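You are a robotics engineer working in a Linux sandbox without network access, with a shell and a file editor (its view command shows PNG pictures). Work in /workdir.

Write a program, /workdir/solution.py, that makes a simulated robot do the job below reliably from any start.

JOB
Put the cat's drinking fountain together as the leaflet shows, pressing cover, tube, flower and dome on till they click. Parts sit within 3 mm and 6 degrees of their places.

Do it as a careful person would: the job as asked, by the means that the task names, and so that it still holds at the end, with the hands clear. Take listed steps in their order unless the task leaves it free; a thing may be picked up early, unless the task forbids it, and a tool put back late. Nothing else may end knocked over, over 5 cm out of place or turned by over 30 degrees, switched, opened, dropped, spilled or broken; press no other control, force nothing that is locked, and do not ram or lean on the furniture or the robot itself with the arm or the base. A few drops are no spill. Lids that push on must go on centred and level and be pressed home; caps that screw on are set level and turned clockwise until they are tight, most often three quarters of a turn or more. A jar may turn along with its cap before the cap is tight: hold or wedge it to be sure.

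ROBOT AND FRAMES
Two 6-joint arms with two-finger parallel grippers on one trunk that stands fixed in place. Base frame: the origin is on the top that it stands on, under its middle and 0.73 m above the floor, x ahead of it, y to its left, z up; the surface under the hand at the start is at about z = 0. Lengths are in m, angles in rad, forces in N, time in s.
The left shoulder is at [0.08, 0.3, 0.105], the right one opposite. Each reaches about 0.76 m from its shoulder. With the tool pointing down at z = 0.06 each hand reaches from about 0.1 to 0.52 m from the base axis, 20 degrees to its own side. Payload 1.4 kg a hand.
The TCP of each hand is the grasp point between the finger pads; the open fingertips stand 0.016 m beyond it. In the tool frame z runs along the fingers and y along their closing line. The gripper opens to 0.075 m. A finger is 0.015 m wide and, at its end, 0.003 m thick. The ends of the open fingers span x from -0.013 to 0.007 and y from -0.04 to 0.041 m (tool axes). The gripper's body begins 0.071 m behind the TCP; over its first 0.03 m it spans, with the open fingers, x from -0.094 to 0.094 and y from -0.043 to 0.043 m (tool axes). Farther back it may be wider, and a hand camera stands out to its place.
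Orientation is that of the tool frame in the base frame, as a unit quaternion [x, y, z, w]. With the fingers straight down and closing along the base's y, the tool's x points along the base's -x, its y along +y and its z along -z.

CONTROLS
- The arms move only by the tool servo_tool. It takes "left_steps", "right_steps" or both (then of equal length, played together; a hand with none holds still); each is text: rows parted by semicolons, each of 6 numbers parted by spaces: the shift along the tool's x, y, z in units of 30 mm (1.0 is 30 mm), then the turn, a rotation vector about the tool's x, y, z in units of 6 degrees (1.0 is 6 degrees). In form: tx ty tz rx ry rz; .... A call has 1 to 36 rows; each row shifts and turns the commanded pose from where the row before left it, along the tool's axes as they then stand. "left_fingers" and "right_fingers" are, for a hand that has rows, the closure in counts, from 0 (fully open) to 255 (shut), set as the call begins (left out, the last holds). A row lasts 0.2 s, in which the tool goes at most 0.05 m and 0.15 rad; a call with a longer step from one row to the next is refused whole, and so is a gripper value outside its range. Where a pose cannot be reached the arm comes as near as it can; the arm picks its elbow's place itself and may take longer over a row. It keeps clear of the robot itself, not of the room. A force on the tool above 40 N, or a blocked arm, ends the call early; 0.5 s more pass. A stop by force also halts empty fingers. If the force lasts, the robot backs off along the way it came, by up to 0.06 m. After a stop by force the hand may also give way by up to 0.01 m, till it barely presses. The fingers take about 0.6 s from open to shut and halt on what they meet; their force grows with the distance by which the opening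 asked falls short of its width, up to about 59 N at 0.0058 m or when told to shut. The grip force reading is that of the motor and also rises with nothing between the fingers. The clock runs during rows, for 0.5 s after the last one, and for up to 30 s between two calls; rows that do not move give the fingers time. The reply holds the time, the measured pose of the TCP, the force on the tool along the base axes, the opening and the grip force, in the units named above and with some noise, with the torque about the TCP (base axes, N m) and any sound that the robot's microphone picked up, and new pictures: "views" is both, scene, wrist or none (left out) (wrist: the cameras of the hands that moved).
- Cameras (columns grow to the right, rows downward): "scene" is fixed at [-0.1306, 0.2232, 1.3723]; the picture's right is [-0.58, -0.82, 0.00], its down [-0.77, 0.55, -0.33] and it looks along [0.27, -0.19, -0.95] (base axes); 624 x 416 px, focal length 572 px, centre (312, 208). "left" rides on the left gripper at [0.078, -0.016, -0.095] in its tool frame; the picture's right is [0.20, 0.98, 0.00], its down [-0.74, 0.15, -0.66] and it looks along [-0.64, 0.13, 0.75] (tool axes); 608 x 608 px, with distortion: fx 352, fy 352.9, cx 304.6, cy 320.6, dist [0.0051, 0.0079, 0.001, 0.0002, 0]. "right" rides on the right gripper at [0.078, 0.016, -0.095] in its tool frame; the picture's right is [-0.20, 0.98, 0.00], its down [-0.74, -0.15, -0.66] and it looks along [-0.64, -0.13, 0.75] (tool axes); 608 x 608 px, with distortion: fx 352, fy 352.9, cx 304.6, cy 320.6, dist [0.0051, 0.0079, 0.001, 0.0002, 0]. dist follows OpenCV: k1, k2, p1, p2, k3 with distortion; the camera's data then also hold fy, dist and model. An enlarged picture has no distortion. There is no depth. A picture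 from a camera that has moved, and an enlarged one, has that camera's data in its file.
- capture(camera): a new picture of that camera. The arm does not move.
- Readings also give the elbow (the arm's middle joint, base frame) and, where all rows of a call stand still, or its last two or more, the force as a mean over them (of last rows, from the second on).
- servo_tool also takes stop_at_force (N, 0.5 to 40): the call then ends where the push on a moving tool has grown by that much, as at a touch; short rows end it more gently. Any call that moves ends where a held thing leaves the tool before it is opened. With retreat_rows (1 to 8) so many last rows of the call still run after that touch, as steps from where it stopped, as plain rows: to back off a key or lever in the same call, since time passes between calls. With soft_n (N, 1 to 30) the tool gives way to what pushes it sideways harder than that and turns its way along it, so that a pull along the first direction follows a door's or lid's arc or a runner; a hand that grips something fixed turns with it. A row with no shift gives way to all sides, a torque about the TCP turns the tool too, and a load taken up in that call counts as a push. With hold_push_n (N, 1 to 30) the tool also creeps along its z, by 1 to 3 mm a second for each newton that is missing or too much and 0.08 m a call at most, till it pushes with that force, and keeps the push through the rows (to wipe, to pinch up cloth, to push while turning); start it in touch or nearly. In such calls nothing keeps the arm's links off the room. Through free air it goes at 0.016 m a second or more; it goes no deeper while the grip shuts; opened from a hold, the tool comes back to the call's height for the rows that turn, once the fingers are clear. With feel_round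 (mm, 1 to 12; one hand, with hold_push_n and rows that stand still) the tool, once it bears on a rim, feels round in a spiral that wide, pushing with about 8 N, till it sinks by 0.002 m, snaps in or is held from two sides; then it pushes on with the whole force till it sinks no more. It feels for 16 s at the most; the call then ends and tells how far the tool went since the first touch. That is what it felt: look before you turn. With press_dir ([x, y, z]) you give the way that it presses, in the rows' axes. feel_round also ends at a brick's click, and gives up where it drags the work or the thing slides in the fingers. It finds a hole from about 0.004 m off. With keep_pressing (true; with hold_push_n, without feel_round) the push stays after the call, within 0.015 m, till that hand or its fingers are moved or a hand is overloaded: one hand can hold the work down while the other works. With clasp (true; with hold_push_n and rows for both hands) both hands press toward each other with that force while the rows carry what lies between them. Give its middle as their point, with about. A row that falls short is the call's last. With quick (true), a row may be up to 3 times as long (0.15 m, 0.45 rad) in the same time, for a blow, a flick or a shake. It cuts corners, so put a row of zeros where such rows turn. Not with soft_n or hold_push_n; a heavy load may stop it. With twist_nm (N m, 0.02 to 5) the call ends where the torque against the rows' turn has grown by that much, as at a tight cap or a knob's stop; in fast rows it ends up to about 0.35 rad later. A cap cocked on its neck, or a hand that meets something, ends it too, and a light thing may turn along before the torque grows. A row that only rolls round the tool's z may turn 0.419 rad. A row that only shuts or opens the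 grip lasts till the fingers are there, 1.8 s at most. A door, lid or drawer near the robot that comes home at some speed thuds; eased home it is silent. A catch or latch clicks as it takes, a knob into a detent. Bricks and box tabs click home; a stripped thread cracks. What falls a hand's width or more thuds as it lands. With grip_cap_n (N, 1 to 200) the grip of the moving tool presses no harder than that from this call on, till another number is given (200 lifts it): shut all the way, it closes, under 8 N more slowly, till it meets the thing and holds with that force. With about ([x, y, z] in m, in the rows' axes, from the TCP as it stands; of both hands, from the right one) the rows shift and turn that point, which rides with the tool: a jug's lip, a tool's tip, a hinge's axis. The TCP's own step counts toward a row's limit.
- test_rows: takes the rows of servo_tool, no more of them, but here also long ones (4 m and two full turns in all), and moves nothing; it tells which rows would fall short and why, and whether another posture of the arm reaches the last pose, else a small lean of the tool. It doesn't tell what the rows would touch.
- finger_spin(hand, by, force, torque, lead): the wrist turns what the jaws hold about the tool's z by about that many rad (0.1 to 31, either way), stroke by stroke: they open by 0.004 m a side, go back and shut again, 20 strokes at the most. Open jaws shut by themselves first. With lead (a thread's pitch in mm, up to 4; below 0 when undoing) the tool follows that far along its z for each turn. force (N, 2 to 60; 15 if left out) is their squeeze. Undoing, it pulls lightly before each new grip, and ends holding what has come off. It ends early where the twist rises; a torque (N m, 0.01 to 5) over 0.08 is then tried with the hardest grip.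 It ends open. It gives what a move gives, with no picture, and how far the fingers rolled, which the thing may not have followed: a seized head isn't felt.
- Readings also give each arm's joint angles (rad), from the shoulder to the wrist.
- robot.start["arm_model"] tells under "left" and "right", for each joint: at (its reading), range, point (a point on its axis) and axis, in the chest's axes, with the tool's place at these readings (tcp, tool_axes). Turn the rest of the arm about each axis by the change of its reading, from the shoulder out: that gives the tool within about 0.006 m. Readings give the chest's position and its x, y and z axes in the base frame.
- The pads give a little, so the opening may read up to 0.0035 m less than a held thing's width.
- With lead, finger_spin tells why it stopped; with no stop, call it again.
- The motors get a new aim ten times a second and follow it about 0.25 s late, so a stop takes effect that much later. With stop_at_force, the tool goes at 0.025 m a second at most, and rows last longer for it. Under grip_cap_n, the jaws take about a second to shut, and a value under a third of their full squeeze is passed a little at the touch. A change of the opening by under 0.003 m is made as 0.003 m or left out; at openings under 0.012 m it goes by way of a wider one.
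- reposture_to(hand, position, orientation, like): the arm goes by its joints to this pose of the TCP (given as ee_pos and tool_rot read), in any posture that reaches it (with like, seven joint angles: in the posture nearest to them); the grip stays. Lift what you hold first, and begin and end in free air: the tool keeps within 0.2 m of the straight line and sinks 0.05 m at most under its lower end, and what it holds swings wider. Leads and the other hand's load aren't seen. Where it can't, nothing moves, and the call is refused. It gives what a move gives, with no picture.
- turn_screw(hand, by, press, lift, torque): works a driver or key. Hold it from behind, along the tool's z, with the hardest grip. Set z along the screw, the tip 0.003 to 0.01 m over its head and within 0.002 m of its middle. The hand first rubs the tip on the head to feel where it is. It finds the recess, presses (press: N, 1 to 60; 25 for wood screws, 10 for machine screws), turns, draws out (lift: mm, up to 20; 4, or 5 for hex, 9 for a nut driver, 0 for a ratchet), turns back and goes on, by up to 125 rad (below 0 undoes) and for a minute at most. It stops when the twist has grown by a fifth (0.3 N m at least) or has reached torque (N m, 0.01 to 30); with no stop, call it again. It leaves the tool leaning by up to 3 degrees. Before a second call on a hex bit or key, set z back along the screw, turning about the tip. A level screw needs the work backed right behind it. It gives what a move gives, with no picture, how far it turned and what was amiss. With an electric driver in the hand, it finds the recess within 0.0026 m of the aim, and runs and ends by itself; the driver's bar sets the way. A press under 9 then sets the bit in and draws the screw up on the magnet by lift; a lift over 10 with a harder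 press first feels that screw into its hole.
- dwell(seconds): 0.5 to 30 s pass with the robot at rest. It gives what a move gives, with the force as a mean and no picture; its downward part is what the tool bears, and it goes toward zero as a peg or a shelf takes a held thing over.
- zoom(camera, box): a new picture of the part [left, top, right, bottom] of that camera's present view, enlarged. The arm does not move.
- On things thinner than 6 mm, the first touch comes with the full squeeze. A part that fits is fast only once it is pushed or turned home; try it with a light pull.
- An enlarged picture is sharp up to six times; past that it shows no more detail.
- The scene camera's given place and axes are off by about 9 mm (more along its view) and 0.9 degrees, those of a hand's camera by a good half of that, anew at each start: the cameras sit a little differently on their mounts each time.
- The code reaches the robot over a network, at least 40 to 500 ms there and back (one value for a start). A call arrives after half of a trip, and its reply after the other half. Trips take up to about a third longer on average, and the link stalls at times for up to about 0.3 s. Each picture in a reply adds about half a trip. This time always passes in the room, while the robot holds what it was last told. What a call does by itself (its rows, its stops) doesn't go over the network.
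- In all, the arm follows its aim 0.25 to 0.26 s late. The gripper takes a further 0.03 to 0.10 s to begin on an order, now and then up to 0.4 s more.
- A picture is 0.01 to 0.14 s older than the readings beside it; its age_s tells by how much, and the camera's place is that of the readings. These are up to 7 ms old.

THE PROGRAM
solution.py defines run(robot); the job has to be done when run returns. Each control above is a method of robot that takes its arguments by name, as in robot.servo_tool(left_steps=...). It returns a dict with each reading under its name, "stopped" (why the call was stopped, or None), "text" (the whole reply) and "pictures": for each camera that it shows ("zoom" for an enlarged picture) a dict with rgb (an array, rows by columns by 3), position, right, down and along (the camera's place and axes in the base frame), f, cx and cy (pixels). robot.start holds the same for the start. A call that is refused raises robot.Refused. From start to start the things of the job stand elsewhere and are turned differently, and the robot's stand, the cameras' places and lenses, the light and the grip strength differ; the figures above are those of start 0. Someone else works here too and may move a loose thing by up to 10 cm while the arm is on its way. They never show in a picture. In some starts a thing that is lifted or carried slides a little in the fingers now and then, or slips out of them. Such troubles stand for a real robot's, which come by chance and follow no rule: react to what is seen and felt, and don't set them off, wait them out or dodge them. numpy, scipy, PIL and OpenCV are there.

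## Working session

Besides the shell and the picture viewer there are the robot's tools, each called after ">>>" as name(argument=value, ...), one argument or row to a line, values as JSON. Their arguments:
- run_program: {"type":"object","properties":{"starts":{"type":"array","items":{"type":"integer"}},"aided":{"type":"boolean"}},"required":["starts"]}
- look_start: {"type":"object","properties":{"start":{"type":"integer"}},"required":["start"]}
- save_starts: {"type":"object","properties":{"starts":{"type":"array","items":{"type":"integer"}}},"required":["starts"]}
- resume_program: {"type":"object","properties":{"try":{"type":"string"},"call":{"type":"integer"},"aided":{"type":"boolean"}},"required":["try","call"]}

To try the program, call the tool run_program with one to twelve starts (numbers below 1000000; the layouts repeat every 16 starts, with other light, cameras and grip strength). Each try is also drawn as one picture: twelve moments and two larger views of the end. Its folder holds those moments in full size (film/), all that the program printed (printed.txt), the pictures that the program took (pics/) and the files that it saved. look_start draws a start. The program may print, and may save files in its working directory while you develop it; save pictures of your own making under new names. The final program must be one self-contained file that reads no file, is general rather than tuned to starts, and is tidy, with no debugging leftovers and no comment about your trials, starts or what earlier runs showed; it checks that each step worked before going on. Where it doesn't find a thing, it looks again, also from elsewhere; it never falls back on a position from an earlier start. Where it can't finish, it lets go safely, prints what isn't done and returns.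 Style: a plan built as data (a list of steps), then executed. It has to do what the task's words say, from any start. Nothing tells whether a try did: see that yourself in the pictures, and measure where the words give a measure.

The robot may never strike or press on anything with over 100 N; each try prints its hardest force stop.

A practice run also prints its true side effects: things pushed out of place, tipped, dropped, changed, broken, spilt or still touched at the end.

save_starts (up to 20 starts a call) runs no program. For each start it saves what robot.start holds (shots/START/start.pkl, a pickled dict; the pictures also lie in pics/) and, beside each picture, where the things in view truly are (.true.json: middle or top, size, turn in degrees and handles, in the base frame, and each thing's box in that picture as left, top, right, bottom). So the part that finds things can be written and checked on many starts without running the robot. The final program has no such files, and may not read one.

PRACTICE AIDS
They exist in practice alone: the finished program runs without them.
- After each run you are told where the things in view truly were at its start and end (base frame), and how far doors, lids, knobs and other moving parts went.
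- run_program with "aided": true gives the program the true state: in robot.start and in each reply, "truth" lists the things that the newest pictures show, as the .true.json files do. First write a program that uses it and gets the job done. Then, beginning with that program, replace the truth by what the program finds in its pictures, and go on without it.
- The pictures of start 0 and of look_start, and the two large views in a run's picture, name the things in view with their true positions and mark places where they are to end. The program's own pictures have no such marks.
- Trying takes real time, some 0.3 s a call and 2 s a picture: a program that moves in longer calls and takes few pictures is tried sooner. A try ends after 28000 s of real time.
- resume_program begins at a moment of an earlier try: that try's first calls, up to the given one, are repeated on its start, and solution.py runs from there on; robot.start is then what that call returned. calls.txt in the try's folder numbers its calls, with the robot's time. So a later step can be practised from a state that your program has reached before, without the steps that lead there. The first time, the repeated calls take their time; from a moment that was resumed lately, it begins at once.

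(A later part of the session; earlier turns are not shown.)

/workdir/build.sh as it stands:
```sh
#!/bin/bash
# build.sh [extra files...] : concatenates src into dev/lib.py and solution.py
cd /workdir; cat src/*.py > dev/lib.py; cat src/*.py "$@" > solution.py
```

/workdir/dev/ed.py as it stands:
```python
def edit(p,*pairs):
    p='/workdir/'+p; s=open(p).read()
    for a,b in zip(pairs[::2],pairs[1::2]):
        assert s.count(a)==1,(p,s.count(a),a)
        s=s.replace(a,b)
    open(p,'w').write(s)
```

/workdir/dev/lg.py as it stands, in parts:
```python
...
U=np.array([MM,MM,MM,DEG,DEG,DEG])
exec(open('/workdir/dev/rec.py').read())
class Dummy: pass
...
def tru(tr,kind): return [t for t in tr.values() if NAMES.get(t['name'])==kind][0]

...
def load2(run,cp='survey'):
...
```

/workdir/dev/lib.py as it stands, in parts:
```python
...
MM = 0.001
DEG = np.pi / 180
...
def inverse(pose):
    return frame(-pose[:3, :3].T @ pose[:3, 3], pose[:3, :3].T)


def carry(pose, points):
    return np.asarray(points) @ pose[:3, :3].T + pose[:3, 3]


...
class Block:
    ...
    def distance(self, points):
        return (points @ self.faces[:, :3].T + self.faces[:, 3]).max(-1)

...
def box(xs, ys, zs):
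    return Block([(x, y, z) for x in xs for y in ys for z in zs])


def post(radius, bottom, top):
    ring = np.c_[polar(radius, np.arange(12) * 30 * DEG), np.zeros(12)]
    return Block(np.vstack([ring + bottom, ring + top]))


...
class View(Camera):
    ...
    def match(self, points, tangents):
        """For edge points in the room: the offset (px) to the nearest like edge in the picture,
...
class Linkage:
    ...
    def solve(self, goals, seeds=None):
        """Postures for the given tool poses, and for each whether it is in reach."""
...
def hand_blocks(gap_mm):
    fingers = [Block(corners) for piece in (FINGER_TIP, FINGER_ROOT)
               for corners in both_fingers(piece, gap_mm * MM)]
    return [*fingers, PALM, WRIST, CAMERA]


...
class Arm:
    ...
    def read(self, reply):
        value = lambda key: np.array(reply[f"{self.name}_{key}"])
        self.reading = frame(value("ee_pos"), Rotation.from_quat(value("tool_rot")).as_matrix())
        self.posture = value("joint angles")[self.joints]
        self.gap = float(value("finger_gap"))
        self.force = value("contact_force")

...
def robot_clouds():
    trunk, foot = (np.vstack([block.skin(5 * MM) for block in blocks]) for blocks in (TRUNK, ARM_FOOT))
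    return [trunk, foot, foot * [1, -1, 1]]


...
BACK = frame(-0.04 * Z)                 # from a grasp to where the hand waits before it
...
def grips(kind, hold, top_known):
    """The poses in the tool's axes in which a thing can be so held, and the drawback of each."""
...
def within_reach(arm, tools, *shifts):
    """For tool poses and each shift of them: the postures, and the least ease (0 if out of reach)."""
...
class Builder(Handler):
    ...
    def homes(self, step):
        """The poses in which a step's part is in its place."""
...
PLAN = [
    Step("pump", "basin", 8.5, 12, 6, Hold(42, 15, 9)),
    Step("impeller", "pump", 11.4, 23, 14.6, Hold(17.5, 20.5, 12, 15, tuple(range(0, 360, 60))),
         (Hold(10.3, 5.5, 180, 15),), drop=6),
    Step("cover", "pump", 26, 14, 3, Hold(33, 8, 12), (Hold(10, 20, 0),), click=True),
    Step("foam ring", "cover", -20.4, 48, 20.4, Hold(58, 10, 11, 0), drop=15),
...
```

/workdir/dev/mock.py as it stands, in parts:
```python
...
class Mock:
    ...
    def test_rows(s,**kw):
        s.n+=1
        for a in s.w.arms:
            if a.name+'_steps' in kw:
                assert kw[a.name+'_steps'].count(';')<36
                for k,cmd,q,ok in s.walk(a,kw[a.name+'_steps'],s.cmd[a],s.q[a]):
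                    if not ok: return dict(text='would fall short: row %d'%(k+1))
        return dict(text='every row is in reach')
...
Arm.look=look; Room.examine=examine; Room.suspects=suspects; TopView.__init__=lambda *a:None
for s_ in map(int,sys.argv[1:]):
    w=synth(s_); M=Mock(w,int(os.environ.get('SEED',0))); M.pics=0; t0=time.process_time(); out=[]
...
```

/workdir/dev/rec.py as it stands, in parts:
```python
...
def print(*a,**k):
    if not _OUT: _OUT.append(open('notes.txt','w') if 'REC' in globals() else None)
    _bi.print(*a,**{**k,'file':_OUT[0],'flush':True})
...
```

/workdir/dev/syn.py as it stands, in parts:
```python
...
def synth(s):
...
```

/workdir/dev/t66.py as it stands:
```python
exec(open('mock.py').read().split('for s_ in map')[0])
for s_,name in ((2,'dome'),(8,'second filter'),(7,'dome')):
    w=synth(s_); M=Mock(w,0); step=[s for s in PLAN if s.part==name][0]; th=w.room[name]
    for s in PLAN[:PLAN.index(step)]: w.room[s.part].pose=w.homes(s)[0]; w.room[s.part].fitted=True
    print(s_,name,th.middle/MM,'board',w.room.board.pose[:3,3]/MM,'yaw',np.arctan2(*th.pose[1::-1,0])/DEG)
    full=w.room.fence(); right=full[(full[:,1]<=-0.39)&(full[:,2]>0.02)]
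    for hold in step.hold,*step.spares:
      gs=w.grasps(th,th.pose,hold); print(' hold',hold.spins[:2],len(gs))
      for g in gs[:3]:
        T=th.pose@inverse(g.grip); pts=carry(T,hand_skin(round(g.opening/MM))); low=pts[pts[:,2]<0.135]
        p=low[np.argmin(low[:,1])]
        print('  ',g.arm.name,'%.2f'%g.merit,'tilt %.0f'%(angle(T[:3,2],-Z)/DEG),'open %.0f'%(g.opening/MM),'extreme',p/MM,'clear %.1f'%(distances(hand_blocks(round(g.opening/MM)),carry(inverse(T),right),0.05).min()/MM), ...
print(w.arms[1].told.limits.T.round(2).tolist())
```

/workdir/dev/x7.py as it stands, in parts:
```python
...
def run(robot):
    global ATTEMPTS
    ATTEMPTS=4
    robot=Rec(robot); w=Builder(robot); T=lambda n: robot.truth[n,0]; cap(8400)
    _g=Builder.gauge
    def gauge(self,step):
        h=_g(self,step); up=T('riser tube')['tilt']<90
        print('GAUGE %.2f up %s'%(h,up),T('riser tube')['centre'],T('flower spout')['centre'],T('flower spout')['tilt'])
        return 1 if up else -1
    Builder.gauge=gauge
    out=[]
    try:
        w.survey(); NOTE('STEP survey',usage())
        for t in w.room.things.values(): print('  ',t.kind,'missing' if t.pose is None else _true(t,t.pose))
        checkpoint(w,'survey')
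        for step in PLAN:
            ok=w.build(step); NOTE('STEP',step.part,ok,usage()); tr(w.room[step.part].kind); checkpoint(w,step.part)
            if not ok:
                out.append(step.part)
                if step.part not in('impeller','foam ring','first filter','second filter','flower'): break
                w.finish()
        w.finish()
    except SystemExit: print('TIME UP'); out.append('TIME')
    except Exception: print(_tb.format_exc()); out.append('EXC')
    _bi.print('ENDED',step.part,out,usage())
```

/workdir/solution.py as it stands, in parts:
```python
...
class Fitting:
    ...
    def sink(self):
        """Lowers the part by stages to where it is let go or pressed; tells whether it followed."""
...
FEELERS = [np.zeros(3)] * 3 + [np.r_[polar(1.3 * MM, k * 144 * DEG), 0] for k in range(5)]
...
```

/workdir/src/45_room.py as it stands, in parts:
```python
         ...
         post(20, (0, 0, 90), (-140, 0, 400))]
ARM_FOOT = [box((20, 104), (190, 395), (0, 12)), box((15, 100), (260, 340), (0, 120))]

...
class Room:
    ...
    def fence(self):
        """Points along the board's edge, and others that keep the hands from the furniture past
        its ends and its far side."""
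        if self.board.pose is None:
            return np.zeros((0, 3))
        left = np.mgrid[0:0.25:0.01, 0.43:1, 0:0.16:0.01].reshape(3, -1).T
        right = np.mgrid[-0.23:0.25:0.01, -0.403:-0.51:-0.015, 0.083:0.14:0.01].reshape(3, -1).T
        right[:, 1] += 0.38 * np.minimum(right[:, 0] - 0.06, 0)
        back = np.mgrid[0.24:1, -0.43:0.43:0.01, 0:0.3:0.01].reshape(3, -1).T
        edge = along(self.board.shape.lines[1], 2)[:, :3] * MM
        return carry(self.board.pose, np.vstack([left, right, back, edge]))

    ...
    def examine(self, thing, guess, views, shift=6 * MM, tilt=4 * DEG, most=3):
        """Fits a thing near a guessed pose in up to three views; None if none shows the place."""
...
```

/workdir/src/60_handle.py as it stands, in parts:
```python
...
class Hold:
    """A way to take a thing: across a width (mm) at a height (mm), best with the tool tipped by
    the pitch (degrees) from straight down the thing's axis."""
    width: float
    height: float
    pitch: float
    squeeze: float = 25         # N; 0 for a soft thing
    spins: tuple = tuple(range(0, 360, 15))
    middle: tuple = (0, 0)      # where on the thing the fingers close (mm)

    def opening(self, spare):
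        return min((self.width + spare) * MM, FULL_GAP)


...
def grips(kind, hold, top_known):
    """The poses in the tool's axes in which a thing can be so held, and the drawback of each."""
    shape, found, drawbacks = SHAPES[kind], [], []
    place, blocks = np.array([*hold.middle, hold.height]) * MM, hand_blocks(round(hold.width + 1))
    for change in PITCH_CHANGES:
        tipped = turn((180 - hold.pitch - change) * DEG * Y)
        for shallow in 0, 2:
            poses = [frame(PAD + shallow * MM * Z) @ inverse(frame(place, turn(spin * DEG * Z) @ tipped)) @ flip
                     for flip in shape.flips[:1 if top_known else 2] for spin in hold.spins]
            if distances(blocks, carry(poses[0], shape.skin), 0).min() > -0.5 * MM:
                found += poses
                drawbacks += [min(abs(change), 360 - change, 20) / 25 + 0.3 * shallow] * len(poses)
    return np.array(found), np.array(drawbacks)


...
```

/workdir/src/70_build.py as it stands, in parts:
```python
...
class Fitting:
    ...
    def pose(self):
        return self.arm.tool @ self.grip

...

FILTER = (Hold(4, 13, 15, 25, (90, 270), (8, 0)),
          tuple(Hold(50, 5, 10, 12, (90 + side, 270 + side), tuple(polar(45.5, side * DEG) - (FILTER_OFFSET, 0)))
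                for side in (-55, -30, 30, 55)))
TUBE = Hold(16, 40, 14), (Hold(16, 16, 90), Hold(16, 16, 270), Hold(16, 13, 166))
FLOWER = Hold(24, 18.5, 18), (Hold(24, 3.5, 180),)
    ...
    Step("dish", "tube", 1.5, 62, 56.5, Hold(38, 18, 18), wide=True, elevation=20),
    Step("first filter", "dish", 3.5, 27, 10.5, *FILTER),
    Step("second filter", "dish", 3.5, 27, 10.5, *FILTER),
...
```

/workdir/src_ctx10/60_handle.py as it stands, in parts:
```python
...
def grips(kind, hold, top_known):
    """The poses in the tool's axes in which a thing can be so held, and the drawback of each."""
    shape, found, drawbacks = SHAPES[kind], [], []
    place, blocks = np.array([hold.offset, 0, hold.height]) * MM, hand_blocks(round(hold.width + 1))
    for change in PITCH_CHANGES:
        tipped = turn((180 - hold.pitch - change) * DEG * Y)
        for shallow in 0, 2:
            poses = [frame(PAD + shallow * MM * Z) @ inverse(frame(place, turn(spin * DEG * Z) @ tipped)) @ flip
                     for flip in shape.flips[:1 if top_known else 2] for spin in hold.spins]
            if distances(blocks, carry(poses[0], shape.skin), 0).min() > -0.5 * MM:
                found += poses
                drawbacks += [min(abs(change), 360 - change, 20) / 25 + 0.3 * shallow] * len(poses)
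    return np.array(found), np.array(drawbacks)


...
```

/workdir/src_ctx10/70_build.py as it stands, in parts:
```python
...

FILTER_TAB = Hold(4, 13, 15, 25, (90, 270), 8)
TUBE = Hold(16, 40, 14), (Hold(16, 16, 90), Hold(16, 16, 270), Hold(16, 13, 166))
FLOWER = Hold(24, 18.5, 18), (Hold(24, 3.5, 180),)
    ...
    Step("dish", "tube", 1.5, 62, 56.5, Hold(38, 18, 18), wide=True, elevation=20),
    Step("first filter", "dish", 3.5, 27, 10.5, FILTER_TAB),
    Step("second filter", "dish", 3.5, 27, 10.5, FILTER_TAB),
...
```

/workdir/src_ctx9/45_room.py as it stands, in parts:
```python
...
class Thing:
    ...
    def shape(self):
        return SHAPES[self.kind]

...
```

```bash
cd /workdir && sed 's/would fall short: //; s/the arm would meet the//; s/(1 is at the shoulder)//' runs/040_start8/printed.txt | cut -c1-130 | head -62
```

```text
[[0.06, -0.3, 0.064], [0.08, -0.3, 0.105], [0.197, -0.298, 0.342], [0.449, -0.296, 0.358], [0.486, -0.296, 0.283], [0.445, -0.296,
(90, 270)
  z [ 0.16 -0.12 -0.98] x [-0.   1.  -0.1] floor 13 foot -15 fence 12 row 2, 3 (row 2:  robot's body; short by 0.021 m and 0.0 ra
  z [ 0.16 -0.17 -0.97] x [-0.   1.  -0.2] floor 13 foot -17 fence 12 row 2, 3 (row 2:  robot's body; short by 0.023 m and 0.0 ra
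  z [ 0.16 -0.06 -0.99] x [-0.   1.  -0.1] floor 13 foot -15 fence 13 row 2, 3 (row 2:  robot's body; short by 0.017 m and 0.0 ra
  z [ 0.16 -0.22 -0.96] x [-0.   1.  -0.2] floor 12 foot -17 fence 11 row 2, 3 (row 2:  robot's body; short by 0.027 m and 0.0 ra
  z [ 0.16 -0.01 -0.99] x [-0.  1. -0.] floor 13 foot -15 fence 14 row 2, 3 (row 2:  robot's body; short by 0.013 m and 0.0 ra
  z [ 0.16 -0.29 -0.94] x [ 0.   1.  -0.3] floor 12 foot -17 fence 11 row 2, 3 (row 2:  robot's body; short by 0.029 m and 0.0 ra
  z [ 0.15  0.06 -0.99] x [-0.   1.   0.1] floor 13 foot -15 fence 13 row 2, 3 (row 2:  robot's body; short by 0.007 m and 0.0 ra
  z [ 0.16 -0.37 -0.92] x [ 0.   0.9 -0.4] floor 13 foot -18 fence 11 row 2, 3 (row 2:  robot's body; short by 0.032 m and 0.0 ra
  z [ 0.15  0.14 -0.98] x [-0.1  1.   0.1] floor 13 foot -14 fence 13 row 3 (row 3:  robot's body; short by 0.022 m and 0.0 rad; 
  z [ 0.14  0.26 -0.95] x [-0.1  1.   0.3] floor 12 foot -12 fence 12 OK
  z [ 0.16  0.02 -0.99] x [ 0. -1. -0.] floor 13 foot -17 fence 13 row 2, 3 (row 2:  robot's body; short by 0.029 m and 0.0 ra
  z [ 0.1   0.62 -0.78] x [-0.1  0.8  0.6] floor 12 foot 3 fence -22 OK
  z [ 0.16 -0.37 -0.92] x [-0.  -0.9  0.4] floor 13 foot -18 fence 13 row 2, 3 (row 2:  robot's body; short by 0.027 m and 0.0 ra
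  z [ 0.13  0.4  -0.91] x [-0.1  0.9  0.4] floor 12 foot -12 fence 11 OK
  z [ 0.16 -0.12 -0.98] x [ 0.  -1.   0.1] floor 13 foot -18 fence 13 row 2, 3 (row 2:  robot's body; short by 0.029 m and 0.0 ra
(60, 240)
  z [ 0.07 -0.01 -1.  ] x [0.5 0.9 0. ] floor 3 foot -18 fence 7 row 2, 3 (row 2:  robot's body; short by 0.042 m and 0.0 ra
  z [ 0.22  0.29 -0.93] x [-0.4 -0.8 -0.4] floor 2 foot -14 fence 7 row 2, 3 (row 2:  robot's body; short by 0.045 m and 0.0 ra
  z [ 0.05 -0.06 -1.  ] x [ 0.5  0.9 -0. ] floor 3 foot -16 fence 7 row 2, 3 (row 2:  robot's body; short by 0.04 m and 0.0 rad
  z [ 0.24  0.34 -0.91] x [-0.4 -0.8 -0.4] floor 1 foot -14 fence 8 row 2, 3 (row 2:  robot's body; short by 0.045 m and 0.0 ra
  z [ 0.1   0.04 -0.99] x [0.5 0.9 0.1] floor 3 foot -16 fence 7 row 2, 3 (row 2:  robot's body; short by 0.042 m and 0.0 ra
  z [ 0.2   0.25 -0.95] x [-0.4 -0.9 -0.3] floor 2 foot -11 fence 7 row 2, 3 (row 2:  robot's body; short by 0.044 m and 0.0 ra
  z [ 0.02 -0.1  -0.99] x [ 0.5  0.9 -0.1] floor 3 foot -18 fence 7 row 2, 3 (row 2:  robot's body; short by 0.039 m and 0.0 ra
  z [ 0.12  0.08 -0.99] x [0.4 0.9 0.1] floor 3 foot -17 fence 7 row 2, 3 (row 2:  robot's body; short by 0.042 m and 0.0 ra
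  z [ 0.18  0.2  -0.96] x [-0.4 -0.9 -0.3] floor 2 foot -10 fence 7 row 2, 3 (row 2:  robot's body; short by 0.043 m and 0.0 ra
  z [-0.01 -0.16 -0.99] x [ 0.5  0.9 -0.2] floor 3 foot -17 fence 7 row 2, 3 (row 2:  robot's body; short by 0.038 m and 0.0 ra
  z [ 0.15  0.14 -0.98] x [0.4 0.9 0.2] floor 4 foot -16 fence 7 row 2, 3 (row 2:  robot's body; short by 0.04 m and 0.0 rad
  z [ 0.15  0.14 -0.98] x [-0.4 -0.9 -0.2] floor 4 foot -11 fence 7 row 2, 3 (row 2:  robot's body; short by 0.039 m and 0.0 ra
  z [-0.05 -0.24 -0.97] x [ 0.5  0.9 -0.2] floor 2 foot -15 fence 7 row 2, 3 (row 2:  robot's body; short by 0.034 m and 0.0 ra
  z [ 0.19  0.22 -0.96] x [0.4 0.9 0.3] floor 4 foot -18 fence 7 row 2, 3 (row 2:  robot's body; short by 0.04 m and 0.0 rad
  z [ 0.11  0.07 -0.99] x [-0.5 -0.9 -0.1] floor 5 foot -11 fence 7 row 2, 3 (row 2:  robot's body; short by 0.035 m and 0.0 ra
(135, 315)
  z [ 0.28  0.03 -0.96] x [-0.7  0.7 -0.2] floor -3 foot -27 fence 8 row 2, 3 (row 2:  robot's body; short by 0.046 m and 0.0 ra
  z [ 0.31 -0.01 -0.95] x [-0.7  0.7 -0.2] floor -3 foot -27 fence 8 row 2, 3 (row 2:  robot's body; short by 0.052 m and 0.0 ra
  z [ 0.24  0.06 -0.97] x [-0.7  0.7 -0.1] floor -2 foot -27 fence 8 row 2, 3 (row 2:  robot's body; short by 0.04 m and 0.0 rad
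  z [ 0.35 -0.05 -0.94] x [-0.7  0.7 -0.3] floor -3 foot -27 fence 8 row 2, 3 (row 2:  robot's body; short by 0.057 m and 0.0 ra
  z [ 0.2   0.1  -0.97] x [-0.7  0.7 -0.1] floor -2 foot -27 fence 8 row 2, 3 (row 2:  robot's body; short by 0.033 m and 0.0 ra
  z [ 0.39 -0.09 -0.91] x [-0.6  0.7 -0.3] floor -3 foot -26 fence 8 row 1, 2, 3 (row 1:  robot's body; short by 0.008 m and 0.0
  z [ 0.15  0.14 -0.98] x [-0.7  0.7 -0. ] floor 0 foot -26 fence 7 row 2, 3 (row 2:  robot's body; short by 0.022 m and 0.0 ra
  z [ 0.45 -0.15 -0.88] x [-0.6  0.7 -0.4] floor -4 foot -26 fence 8 row 1, 2, 3 (row 1:  robot's body; short by 0.014 m and 0.0
  z [ 0.52 -0.23 -0.82] x [-0.5  0.6 -0.5] floor -4 foot -25 fence 8 row 1, 2, 3 (row 1:  robot's body; short by 0.024 m and 0.1
  z [ 0.59 -0.32 -0.74] x [-0.5  0.6 -0.6] floor -5 foot -20 fence 8 row 1, 2, 3 (row 1:  robot's body; short by 0.041 m and 0.1
(150, 330)
  z [ 0.3   0.06 -0.95] x [-0.8  0.5 -0.2] floor -2 foot -24 fence 10 row 2, 3 (row 2:  robot's body; short by 0.048 m and 0.0 ra
  z [ 0.35  0.04 -0.94] x [-0.8  0.5 -0.3] floor -2 foot -25 fence 10 row 1, 2, 3 (row 1:  robot's body; short by 0.003 m and 0.0
  z [ 0.26  0.09 -0.96] x [-0.9  0.5 -0.2] floor -2 foot -22 fence 8 row 2, 3 (row 2:  robot's body; short by 0.036 m and 0.0 ra
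  z [ 0.39  0.01 -0.92] x [-0.8  0.5 -0.3] floor -3 foot -26 fence 10 row 1, 2, 3 (row 1:  robot's body; short by 0.017 m and 0.0
  z [ 0.21  0.11 -0.97] x [-0.9  0.5 -0.1] floor -2 foot -20 fence 4 row 2, 3 (row 2:  robot's body; short by 0.026 m and 0.0 ra
  z [ 0.44 -0.02 -0.9 ] x [-0.8  0.5 -0.4] floor -3 foot -26 fence 10 row 1, 2, 3 (row 1:  robot's body; short by 0.03 m and 0.08
  z [ 0.15  0.14 -0.98] x [-0.9  0.5 -0.1] floor -1 foot -17 fence 1 row 2, 3 (row 2:  robot's body; short by 0.012 m and 0.0 ra
  z [ 0.51 -0.06 -0.86] x [-0.7  0.5 -0.5] floor -3 foot -27 fence 10 row 1, 2, 3 (row 1:  robot's body; short by 0.042 m and 0.1
  z [ 0.07  0.18 -0.98] x [-0.9  0.4  0. ] floor -1 foot -14 fence -1 row 3 (row 3:  robot's body; short by 0.035 m and 0.0 rad; 
  z [ 0.6  -0.12 -0.79] x [-0.7  0.5 -0.6] floor -4 foot -27 fence 10 row 1, 2, 3 (row 1:  robot's body; short by 0.057 m and 0.2
  z [-0.04  0.24 -0.97] x [-0.9  0.4  0.1] floor -2 foot -3 fence -6 row 3 (row 3:  robot's body; short by 0.006 m and 0.0 rad; 
  z [ 0.68 -0.18 -0.71] x [-0.6  0.4 -0.7] floor -8 foot -27 fence 10 row 1, 2, 3 (row 1:  robot's body; short by 0.072 m and 0.2
  z [-0.39  0.38 -0.84] x [-0.8  0.3  0.5] floor -3 foot 22 fence -34 row 1 (row 1: joint 4 at its end ; short by 0.057 m and 0.2
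  z [-0.16  0.29 -0.94] x [-0.9  0.4  0.3] floor -2 foot 8 fence -13 OK
  z [ 0.44 -0.02 -0.9 ] x [ 0.8 -0.5  0.4] floor -3 foot -25 fence 5 row 1, 2, 3 (row 1: joint 6 at its end ; short by 0.051 m a
(165, 345)
  z [ 0.32  0.1  -0.94] x [-0.9  0.2 -0.3] floor -1 foot -5 fence 9 row 3 (row 3:  robot's body; short by 0.04 m and 0.0 rad; n
```

```bash
cd /workdir && cat > /tmp/e4.py <<'E'
import sys; sys.path.insert(0,'/workdir/dev')
from ed import edit
edit('src/45_room.py','-0.403:-0.51:-0.015','-0.409:-0.51:-0.015','right[:, 0] - 0.06, 0)','right[:, 0] - 0.07, 0)',
'box((15, 100), (260, 340), (0, 120))]','post(36, (60, 300, 0), (60, 300, 120))]')
edit('src/60_handle.py','''    middle: tuple = (0, 0)      # where on the thing the fingers close (mm)
''','''    offset: float = 0           # mm from the thing's axis, along its x
''','np.array([*hold.middle, hold.height])','np.array([hold.offset, 0, hold.height])')
s=open('src/70_build.py').read()
a=s.index('FILTER = (Hold'); b=s.index('TUBE = Hold')
s=s[:a]+'FILTER_TAB = Hold(4, 13, 15, 25, (90, 270), 8)\n'+s[b:]
open('src/70_build.py','w').write(s.replace('10.5, *FILTER)','10.5, FILTER_TAB)'))
E
python /tmp/e4.py && ./build.sh dev/rec.py dev/x7.py && cd dev && python t66.py 2>&1 | tail -22; cat > t69.py <<'E'
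from lg import *
import re
for run in ('039_start127','039_start112','039_start125','039_start115','039_start119','039_start124','039_start126','039_start121'):
    w,V,R=load2(run,'tube')
    ns=[int(re.match(r'#(\d+)',l)[1]) for l in open('/workdir/runs/'+run+'/notes.txt') if 'inspect dish' in l][:1]
    for n in ns:
        ks=[k for k in V if k<=n][-2:]; vs=[V[k][0]() for k in ks]; t=tru(V[ks[-1]][1],'dish'); th=w.room['dish']
        P=th.pose; t0=time.process_time()
        f=w.room.examine(th,P,vs,3*MM,min(6*DEG,2*MM/th.shape.radius))
        print(run,'sup %.2f n %d'%(f.support,f.count),'spin err',round((np.arctan2(f.pose[1,0],f.pose[0,0])/DEG-t['yaw']+90)%180-90,1),(carry(f.pose,Z*th.shape.height/2)-t['centre'])/MM,'cpu %.1f'%(time.process_time()-t0))
E
sed -i '1a import time' t69.py; python t69.py
```

```text
2 dome [ 336. -383.   18.] board [330. -15.   0.] yaw 121.99999999999999
 hold (0, 15) 49
   right 1.71 tilt 18 open 48 extreme [ 217.2 -461.2  115.7] clear 9.9 [-0.3 -0.1  2.1  0.8  1.4 -0.6]
   right 1.63 tilt 15 open 48 extreme [ 222.3 -459.6  122.7] clear 9.9 [-0.3 -0.   2.1  0.9  1.4 -0.6]
   right 1.56 tilt 12 open 48 extreme [ 227.9 -457.9  129.4] clear 9.9 [-0.3  0.   2.   0.9  1.5 -0.6]
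missing foam ring
8 second filter [ 154. -344.   17.] board [330. -15.   0.] yaw -177.62744359297832
 hold (90, 270) 0
missing cover
7 dome [ 367. -363.   18.] board [330. -15.   0.] yaw -180.0
 hold (0, 15) 124
   right 1.71 tilt 18 open 48 extreme [ 337.5 -438.5  122.4] clear 2.2 [-0.1  0.1  1.9  1.   1.9  1.2]
   right 1.71 tilt 18 open 48 extreme [ 339.  -415.    82.6] clear 13.0 [-0.2  0.   2.   0.8  1.5 -0.2]
   right 1.71 tilt 18 open 48 extreme [ 268.8 -465.9  115.7] clear 7.1 [-0.3  0.1  2.   0.9  1.4 -0.8]
[[-2.58, -1.54, 0.03, -1.54, 0.03, -2.06], [3.02, 2.06, 3.05, 1.54, 3.11, 2.06]]
039_start127 sup 0.75 n 621 spin err 0.5 [2.4 0.5 1.2] cpu 1.3
039_start112 sup 0.76 n 584 spin err -0.2 [2.7 2.  1.3] cpu 1.3
039_start125 sup 0.78 n 596 spin err 0.4 [1.7 0.5 0.8] cpu 1.2
039_start115 sup 0.77 n 594 spin err 0.8 [1.1 0.8 0.7] cpu 1.2
039_start119 sup 0.75 n 613 spin err -0.1 [-0.6  0.2  0.2] cpu 1.7
039_start124 sup 0.67 n 560 spin err 0.3 [ 0.6 -2.1  0.6] cpu 1.7
039_start126 sup 0.76 n 589 spin err -0.0 [1.2 1.2 0.8] cpu 1.3
039_start121 sup 0.75 n 554 spin err 0.5 [ 1.1 -0.5  1.1] cpu 1.2
```

```bash
cd /workdir/dev && cat > t68.py <<'E'
exec(open('mock.py').read().split('for s_ in map')[0])
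w=synth(8); M=Mock(w,0); name='second filter'; step=[s for s in PLAN if s.part==name][0]; th=w.room[name]
for s in PLAN[:PLAN.index(step)]: w.room[s.part].pose=w.homes(s)[0]; w.room[s.part].fitted=True
hold=step.hold; arm=w.arms[1]
options,drawbacks=grips(th.kind,hold,False); tools=th.pose@np.linalg.inv(options); tools=tools[tools[:,2,2]<-0.55]
q,ok=arm.true.solve(tools); ahead=tools[:,:3,3]-(tools@BACK)[:,:3,3]; h,e=within_reach(arm,tools@BACK,ahead,ahead+0.025*Z)
col=robot_clouds()[2]
for k in np.flatnonzero(e>0)[::2]:
    L=carry(inverse(tools[k]),col); d=[b.distance(L) for b in hand_blocks(12)]; b=int(np.argmin([x.min() for x in d])); i=d[b].argmin()
    print(tools[k,:3,2].round(2).tolist(),tools[k,:3,0].round(0),'block',b,'%.0f'%(d[b][i]/MM),'world',col[i]/MM,'local',L[i]/MM,[round(x.min()/MM) for x in d])
E
python t68.py
```

```text
missing foam ring
[0.16, -0.12, -0.98] [-0.  1. -0.] block 6 -9 world [  96. -300.  120.] local [  34.2  -31.2 -100.5] [26, 45, 11, 38, -1, 12, -9]
[0.16, -0.17, -0.97] [-0.  1. -0.] block 6 -9 world [  96. -300.  120.] local [  28.2  -31.2 -102.1] [26, 45, 10, 39, -3, 8, -9]
[0.16, -0.06, -0.99] [-0.  1. -0.] block 6 -9 world [  96. -300.  120.] local [ 40.  -31.2 -98.6] [26, 44, 14, 38, 2, 15, -9]
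[0.16, -0.22, -0.96] [-0.  1. -0.] block 6 -9 world [  96. -300.  120.] local [  22.2  -31.2 -103.4] [25, 45, 7, 39, -6, 7, -9]
[0.16, -0.01, -0.99] [-0.  1. -0.] block 6 -9 world [  96. -300.  120.] local [ 45.7 -31.2 -96.4] [27, 44, 14, 38, 7, 20, -9]
[0.16, -0.29, -0.94] [ 0.  1. -0.] block 4 -9 world [  91.2 -318.   115.2] local [ -1.7 -37.5 -95.6] [26, 46, 7, 39, -9, 4, -8]
[0.15, 0.06, -0.99] [-0.  1.  0.] block 6 -9 world [  96. -300.  120.] local [ 53.2 -31.2 -93. ] [28, 44, 18, 40, 12, 26, -9]
[0.16, -0.37, -0.92] [ 0.  1. -0.] block 4 -11 world [  92.5 -313.   110.4] local [ -4.6 -36.7 -90.2] [24, 46, 7, 39, -11, 4, -6]
[0.15, 0.14, -0.98] [-0.  1.  0.] block 6 -9 world [  96. -300.  120.] local [ 62.2 -31.2 -86.1] [29, 45, 21, 42, 17, 33, -9]
[0.16, 0.02, -0.99] [ 0. -1. -0.] block 4 -15 world [  96.  -300.   110.4] local [-47.4  32.8 -85.3] [44, 26, 38, 11, -15, 8, 23]
[0.16, 0.02, -0.99] [ 0. -1. -0.] block 4 -16 world [  96.  -300.   115.2] local [-47.4  32.  -88.1] [43, 27, 38, 11, -16, 9, 23]
[0.16, -0.37, -0.92] [-0. -1.  0.] block 4 -14 world [  96.  -300.   105.6] local [ -7.3  33.5 -90.1] [45, 26, 39, 8, -14, -4, -3]
[0.16, -0.12, -0.98] [ 0. -1.  0.] block 4 -14 world [  96.  -300.   105.6] local [-33.9  33.5 -86.4] [45, 26, 39, 10, -14, 1, 10]
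[0.16, -0.12, -0.98] [ 0. -1.  0.] block 4 -15 world [  96.  -300.   110.4] local [-33.3  32.8 -89.1] [44, 25, 39, 10, -15, 3, 10]
```

```bash
cd /workdir && sed -i 's/post(36, (60, 300, 0), (60, 300, 120))/post(22, (60, 300, 0), (60, 300, 120))/' src/45_room.py && ./build.sh dev/rec.py dev/x7.py && cd dev && sed -i 's/gs\[:3\]/gs[:12 if s_==8 else 1]/' t66.py && python t66.py 2>&1 | cut -c1-140; (H1=1 FIRST=5 python mock.py 8 7 > /tmp/m1.txt 2>&1 & H1=1 FIRST=5 python mock.py 2 10 > /tmp/m2.txt 2>&1; wait); cat /tmp/m1.txt /tmp/m2.txt | cut -c1-130
```

```text
2 dome [ 336. -383.   18.] board [330. -15.   0.] yaw 121.99999999999999
 hold (0, 15) 49
   right 1.71 tilt 18 open 48 extreme [ 217.2 -461.2  115.7] clear 9.9 [-0.3 -0.1  2.1  0.8  1.4 -0.6]
missing foam ring
8 second filter [ 154. -344.   17.] board [330. -15.   0.] yaw -177.62744359297832
 hold (90, 270) 20
   right 2.34 tilt 11 open 20 extreme [  87.3 -431.5  102.1] clear 50.0 [-0.9 -0.9  2.5  1.3  1.5  0.7]
   right 2.22 tilt 10 open 20 extreme [  88.2 -436.2   97.6] clear 50.0 [-1.  -0.8  2.5  1.3  1.5  0.6]
   right 2.21 tilt 14 open 20 extreme [  86.4 -426.6  106.3] clear 50.0 [-0.8 -0.9  2.6  1.3  1.6  0.7]
   right 2.10 tilt 9 open 20 extreme [  89.2 -440.6   92.9] clear 49.7 [-1.  -0.7  2.5  1.3  1.4  0.5]
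   right 1.94 tilt 9 open 20 extreme [  84.9 -448.2  121.7] clear 47.3 [-1.1 -0.6  2.5  1.3  1.4  0.4]
   right 1.79 tilt 16 open 20 extreme [  85.6 -421.5  110.3] clear 50.0 [-0.7 -1.   2.6  1.3  1.6  0.9]
   right 1.74 tilt 12 open 20 extreme [  86.7 -457.5  112.6] clear 40.1 [-1.1 -0.5  2.5  1.3  1.4  0.4]
   right 1.73 tilt 11 open 20 extreme [  87.  -431.3  104. ] clear 50.0 [-0.9 -0.9  2.5  1.3  1.5  0.7]
   right 1.62 tilt 10 open 20 extreme [  87.9 -436.1   99.6] clear 50.0 [-1.  -0.8  2.5  1.3  1.5  0.6]
   right 1.58 tilt 14 open 20 extreme [  86.1 -426.3  108.3] clear 50.0 [-0.8 -0.9  2.5  1.3  1.6  0.7]
   right 1.54 tilt 16 open 12 extreme [  85.6 -421.5  110.3] clear 50.0 [-0.7 -1.   2.6  1.3  1.6  0.9]
   right 1.53 tilt 17 open 20 extreme [  89.4 -469.1   98.6] clear 27.3 [-1.2 -0.4  2.4  1.3  1.3  0.3]
missing cover
7 dome [ 367. -363.   18.] board [330. -15.   0.] yaw -180.0
 hold (0, 15) 124
   right 1.71 tilt 18 open 48 extreme [ 337.5 -438.5  122.4] clear 2.2 [-0.1  0.1  1.9  1.   1.9  1.2]
[[-2.58, -1.54, 0.03, -1.54, 0.03, -2.06], [3.02, 2.06, 3.05, 1.54, 3.11, 2.06]]
missing foam ring
8 dish 63 firs 62 seco 72 plat 65 flow 76 dome 65 | t411 n254 pics70 cpu18 (np.float64(-0.002), 'dish', 16) [('d', -84, 27, 329), 
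missing cover
7 dish 62 firs 59 seco 111 plat 79 flow 79 dome 66 | t465 n284 pics75 cpu22 (np.float64(-0.0014), 'filter', 121) [('d', -84, 27, 3
2 dish 62 firs 56 seco 65 plat 65 flow 78 dome 62 | t397 n252 pics70 cpu20 (np.float64(-0.0009), 'flower', 179) [('d', 175, 23, 29
missing flower
10 dish 63 firs 57 seco 66 plat 69 flow 68 dome 74 | t406 n251 pics70 cpu19 (np.float64(-0.0018), 'dish', 16) [('d', 175, 23, 297)
```

```bash
cd /workdir && sed -i 's/    ATTEMPTS=4/    ATTEMPTS=5/; s/cap(8400)/cap(9500)/; s/return 1 if up else -1/return h/' dev/x7.py && ./build.sh dev/rec.py dev/x7.py && python -c "import ast;ast.parse(open('solution.py').read())"
```

```text
(no output)
```

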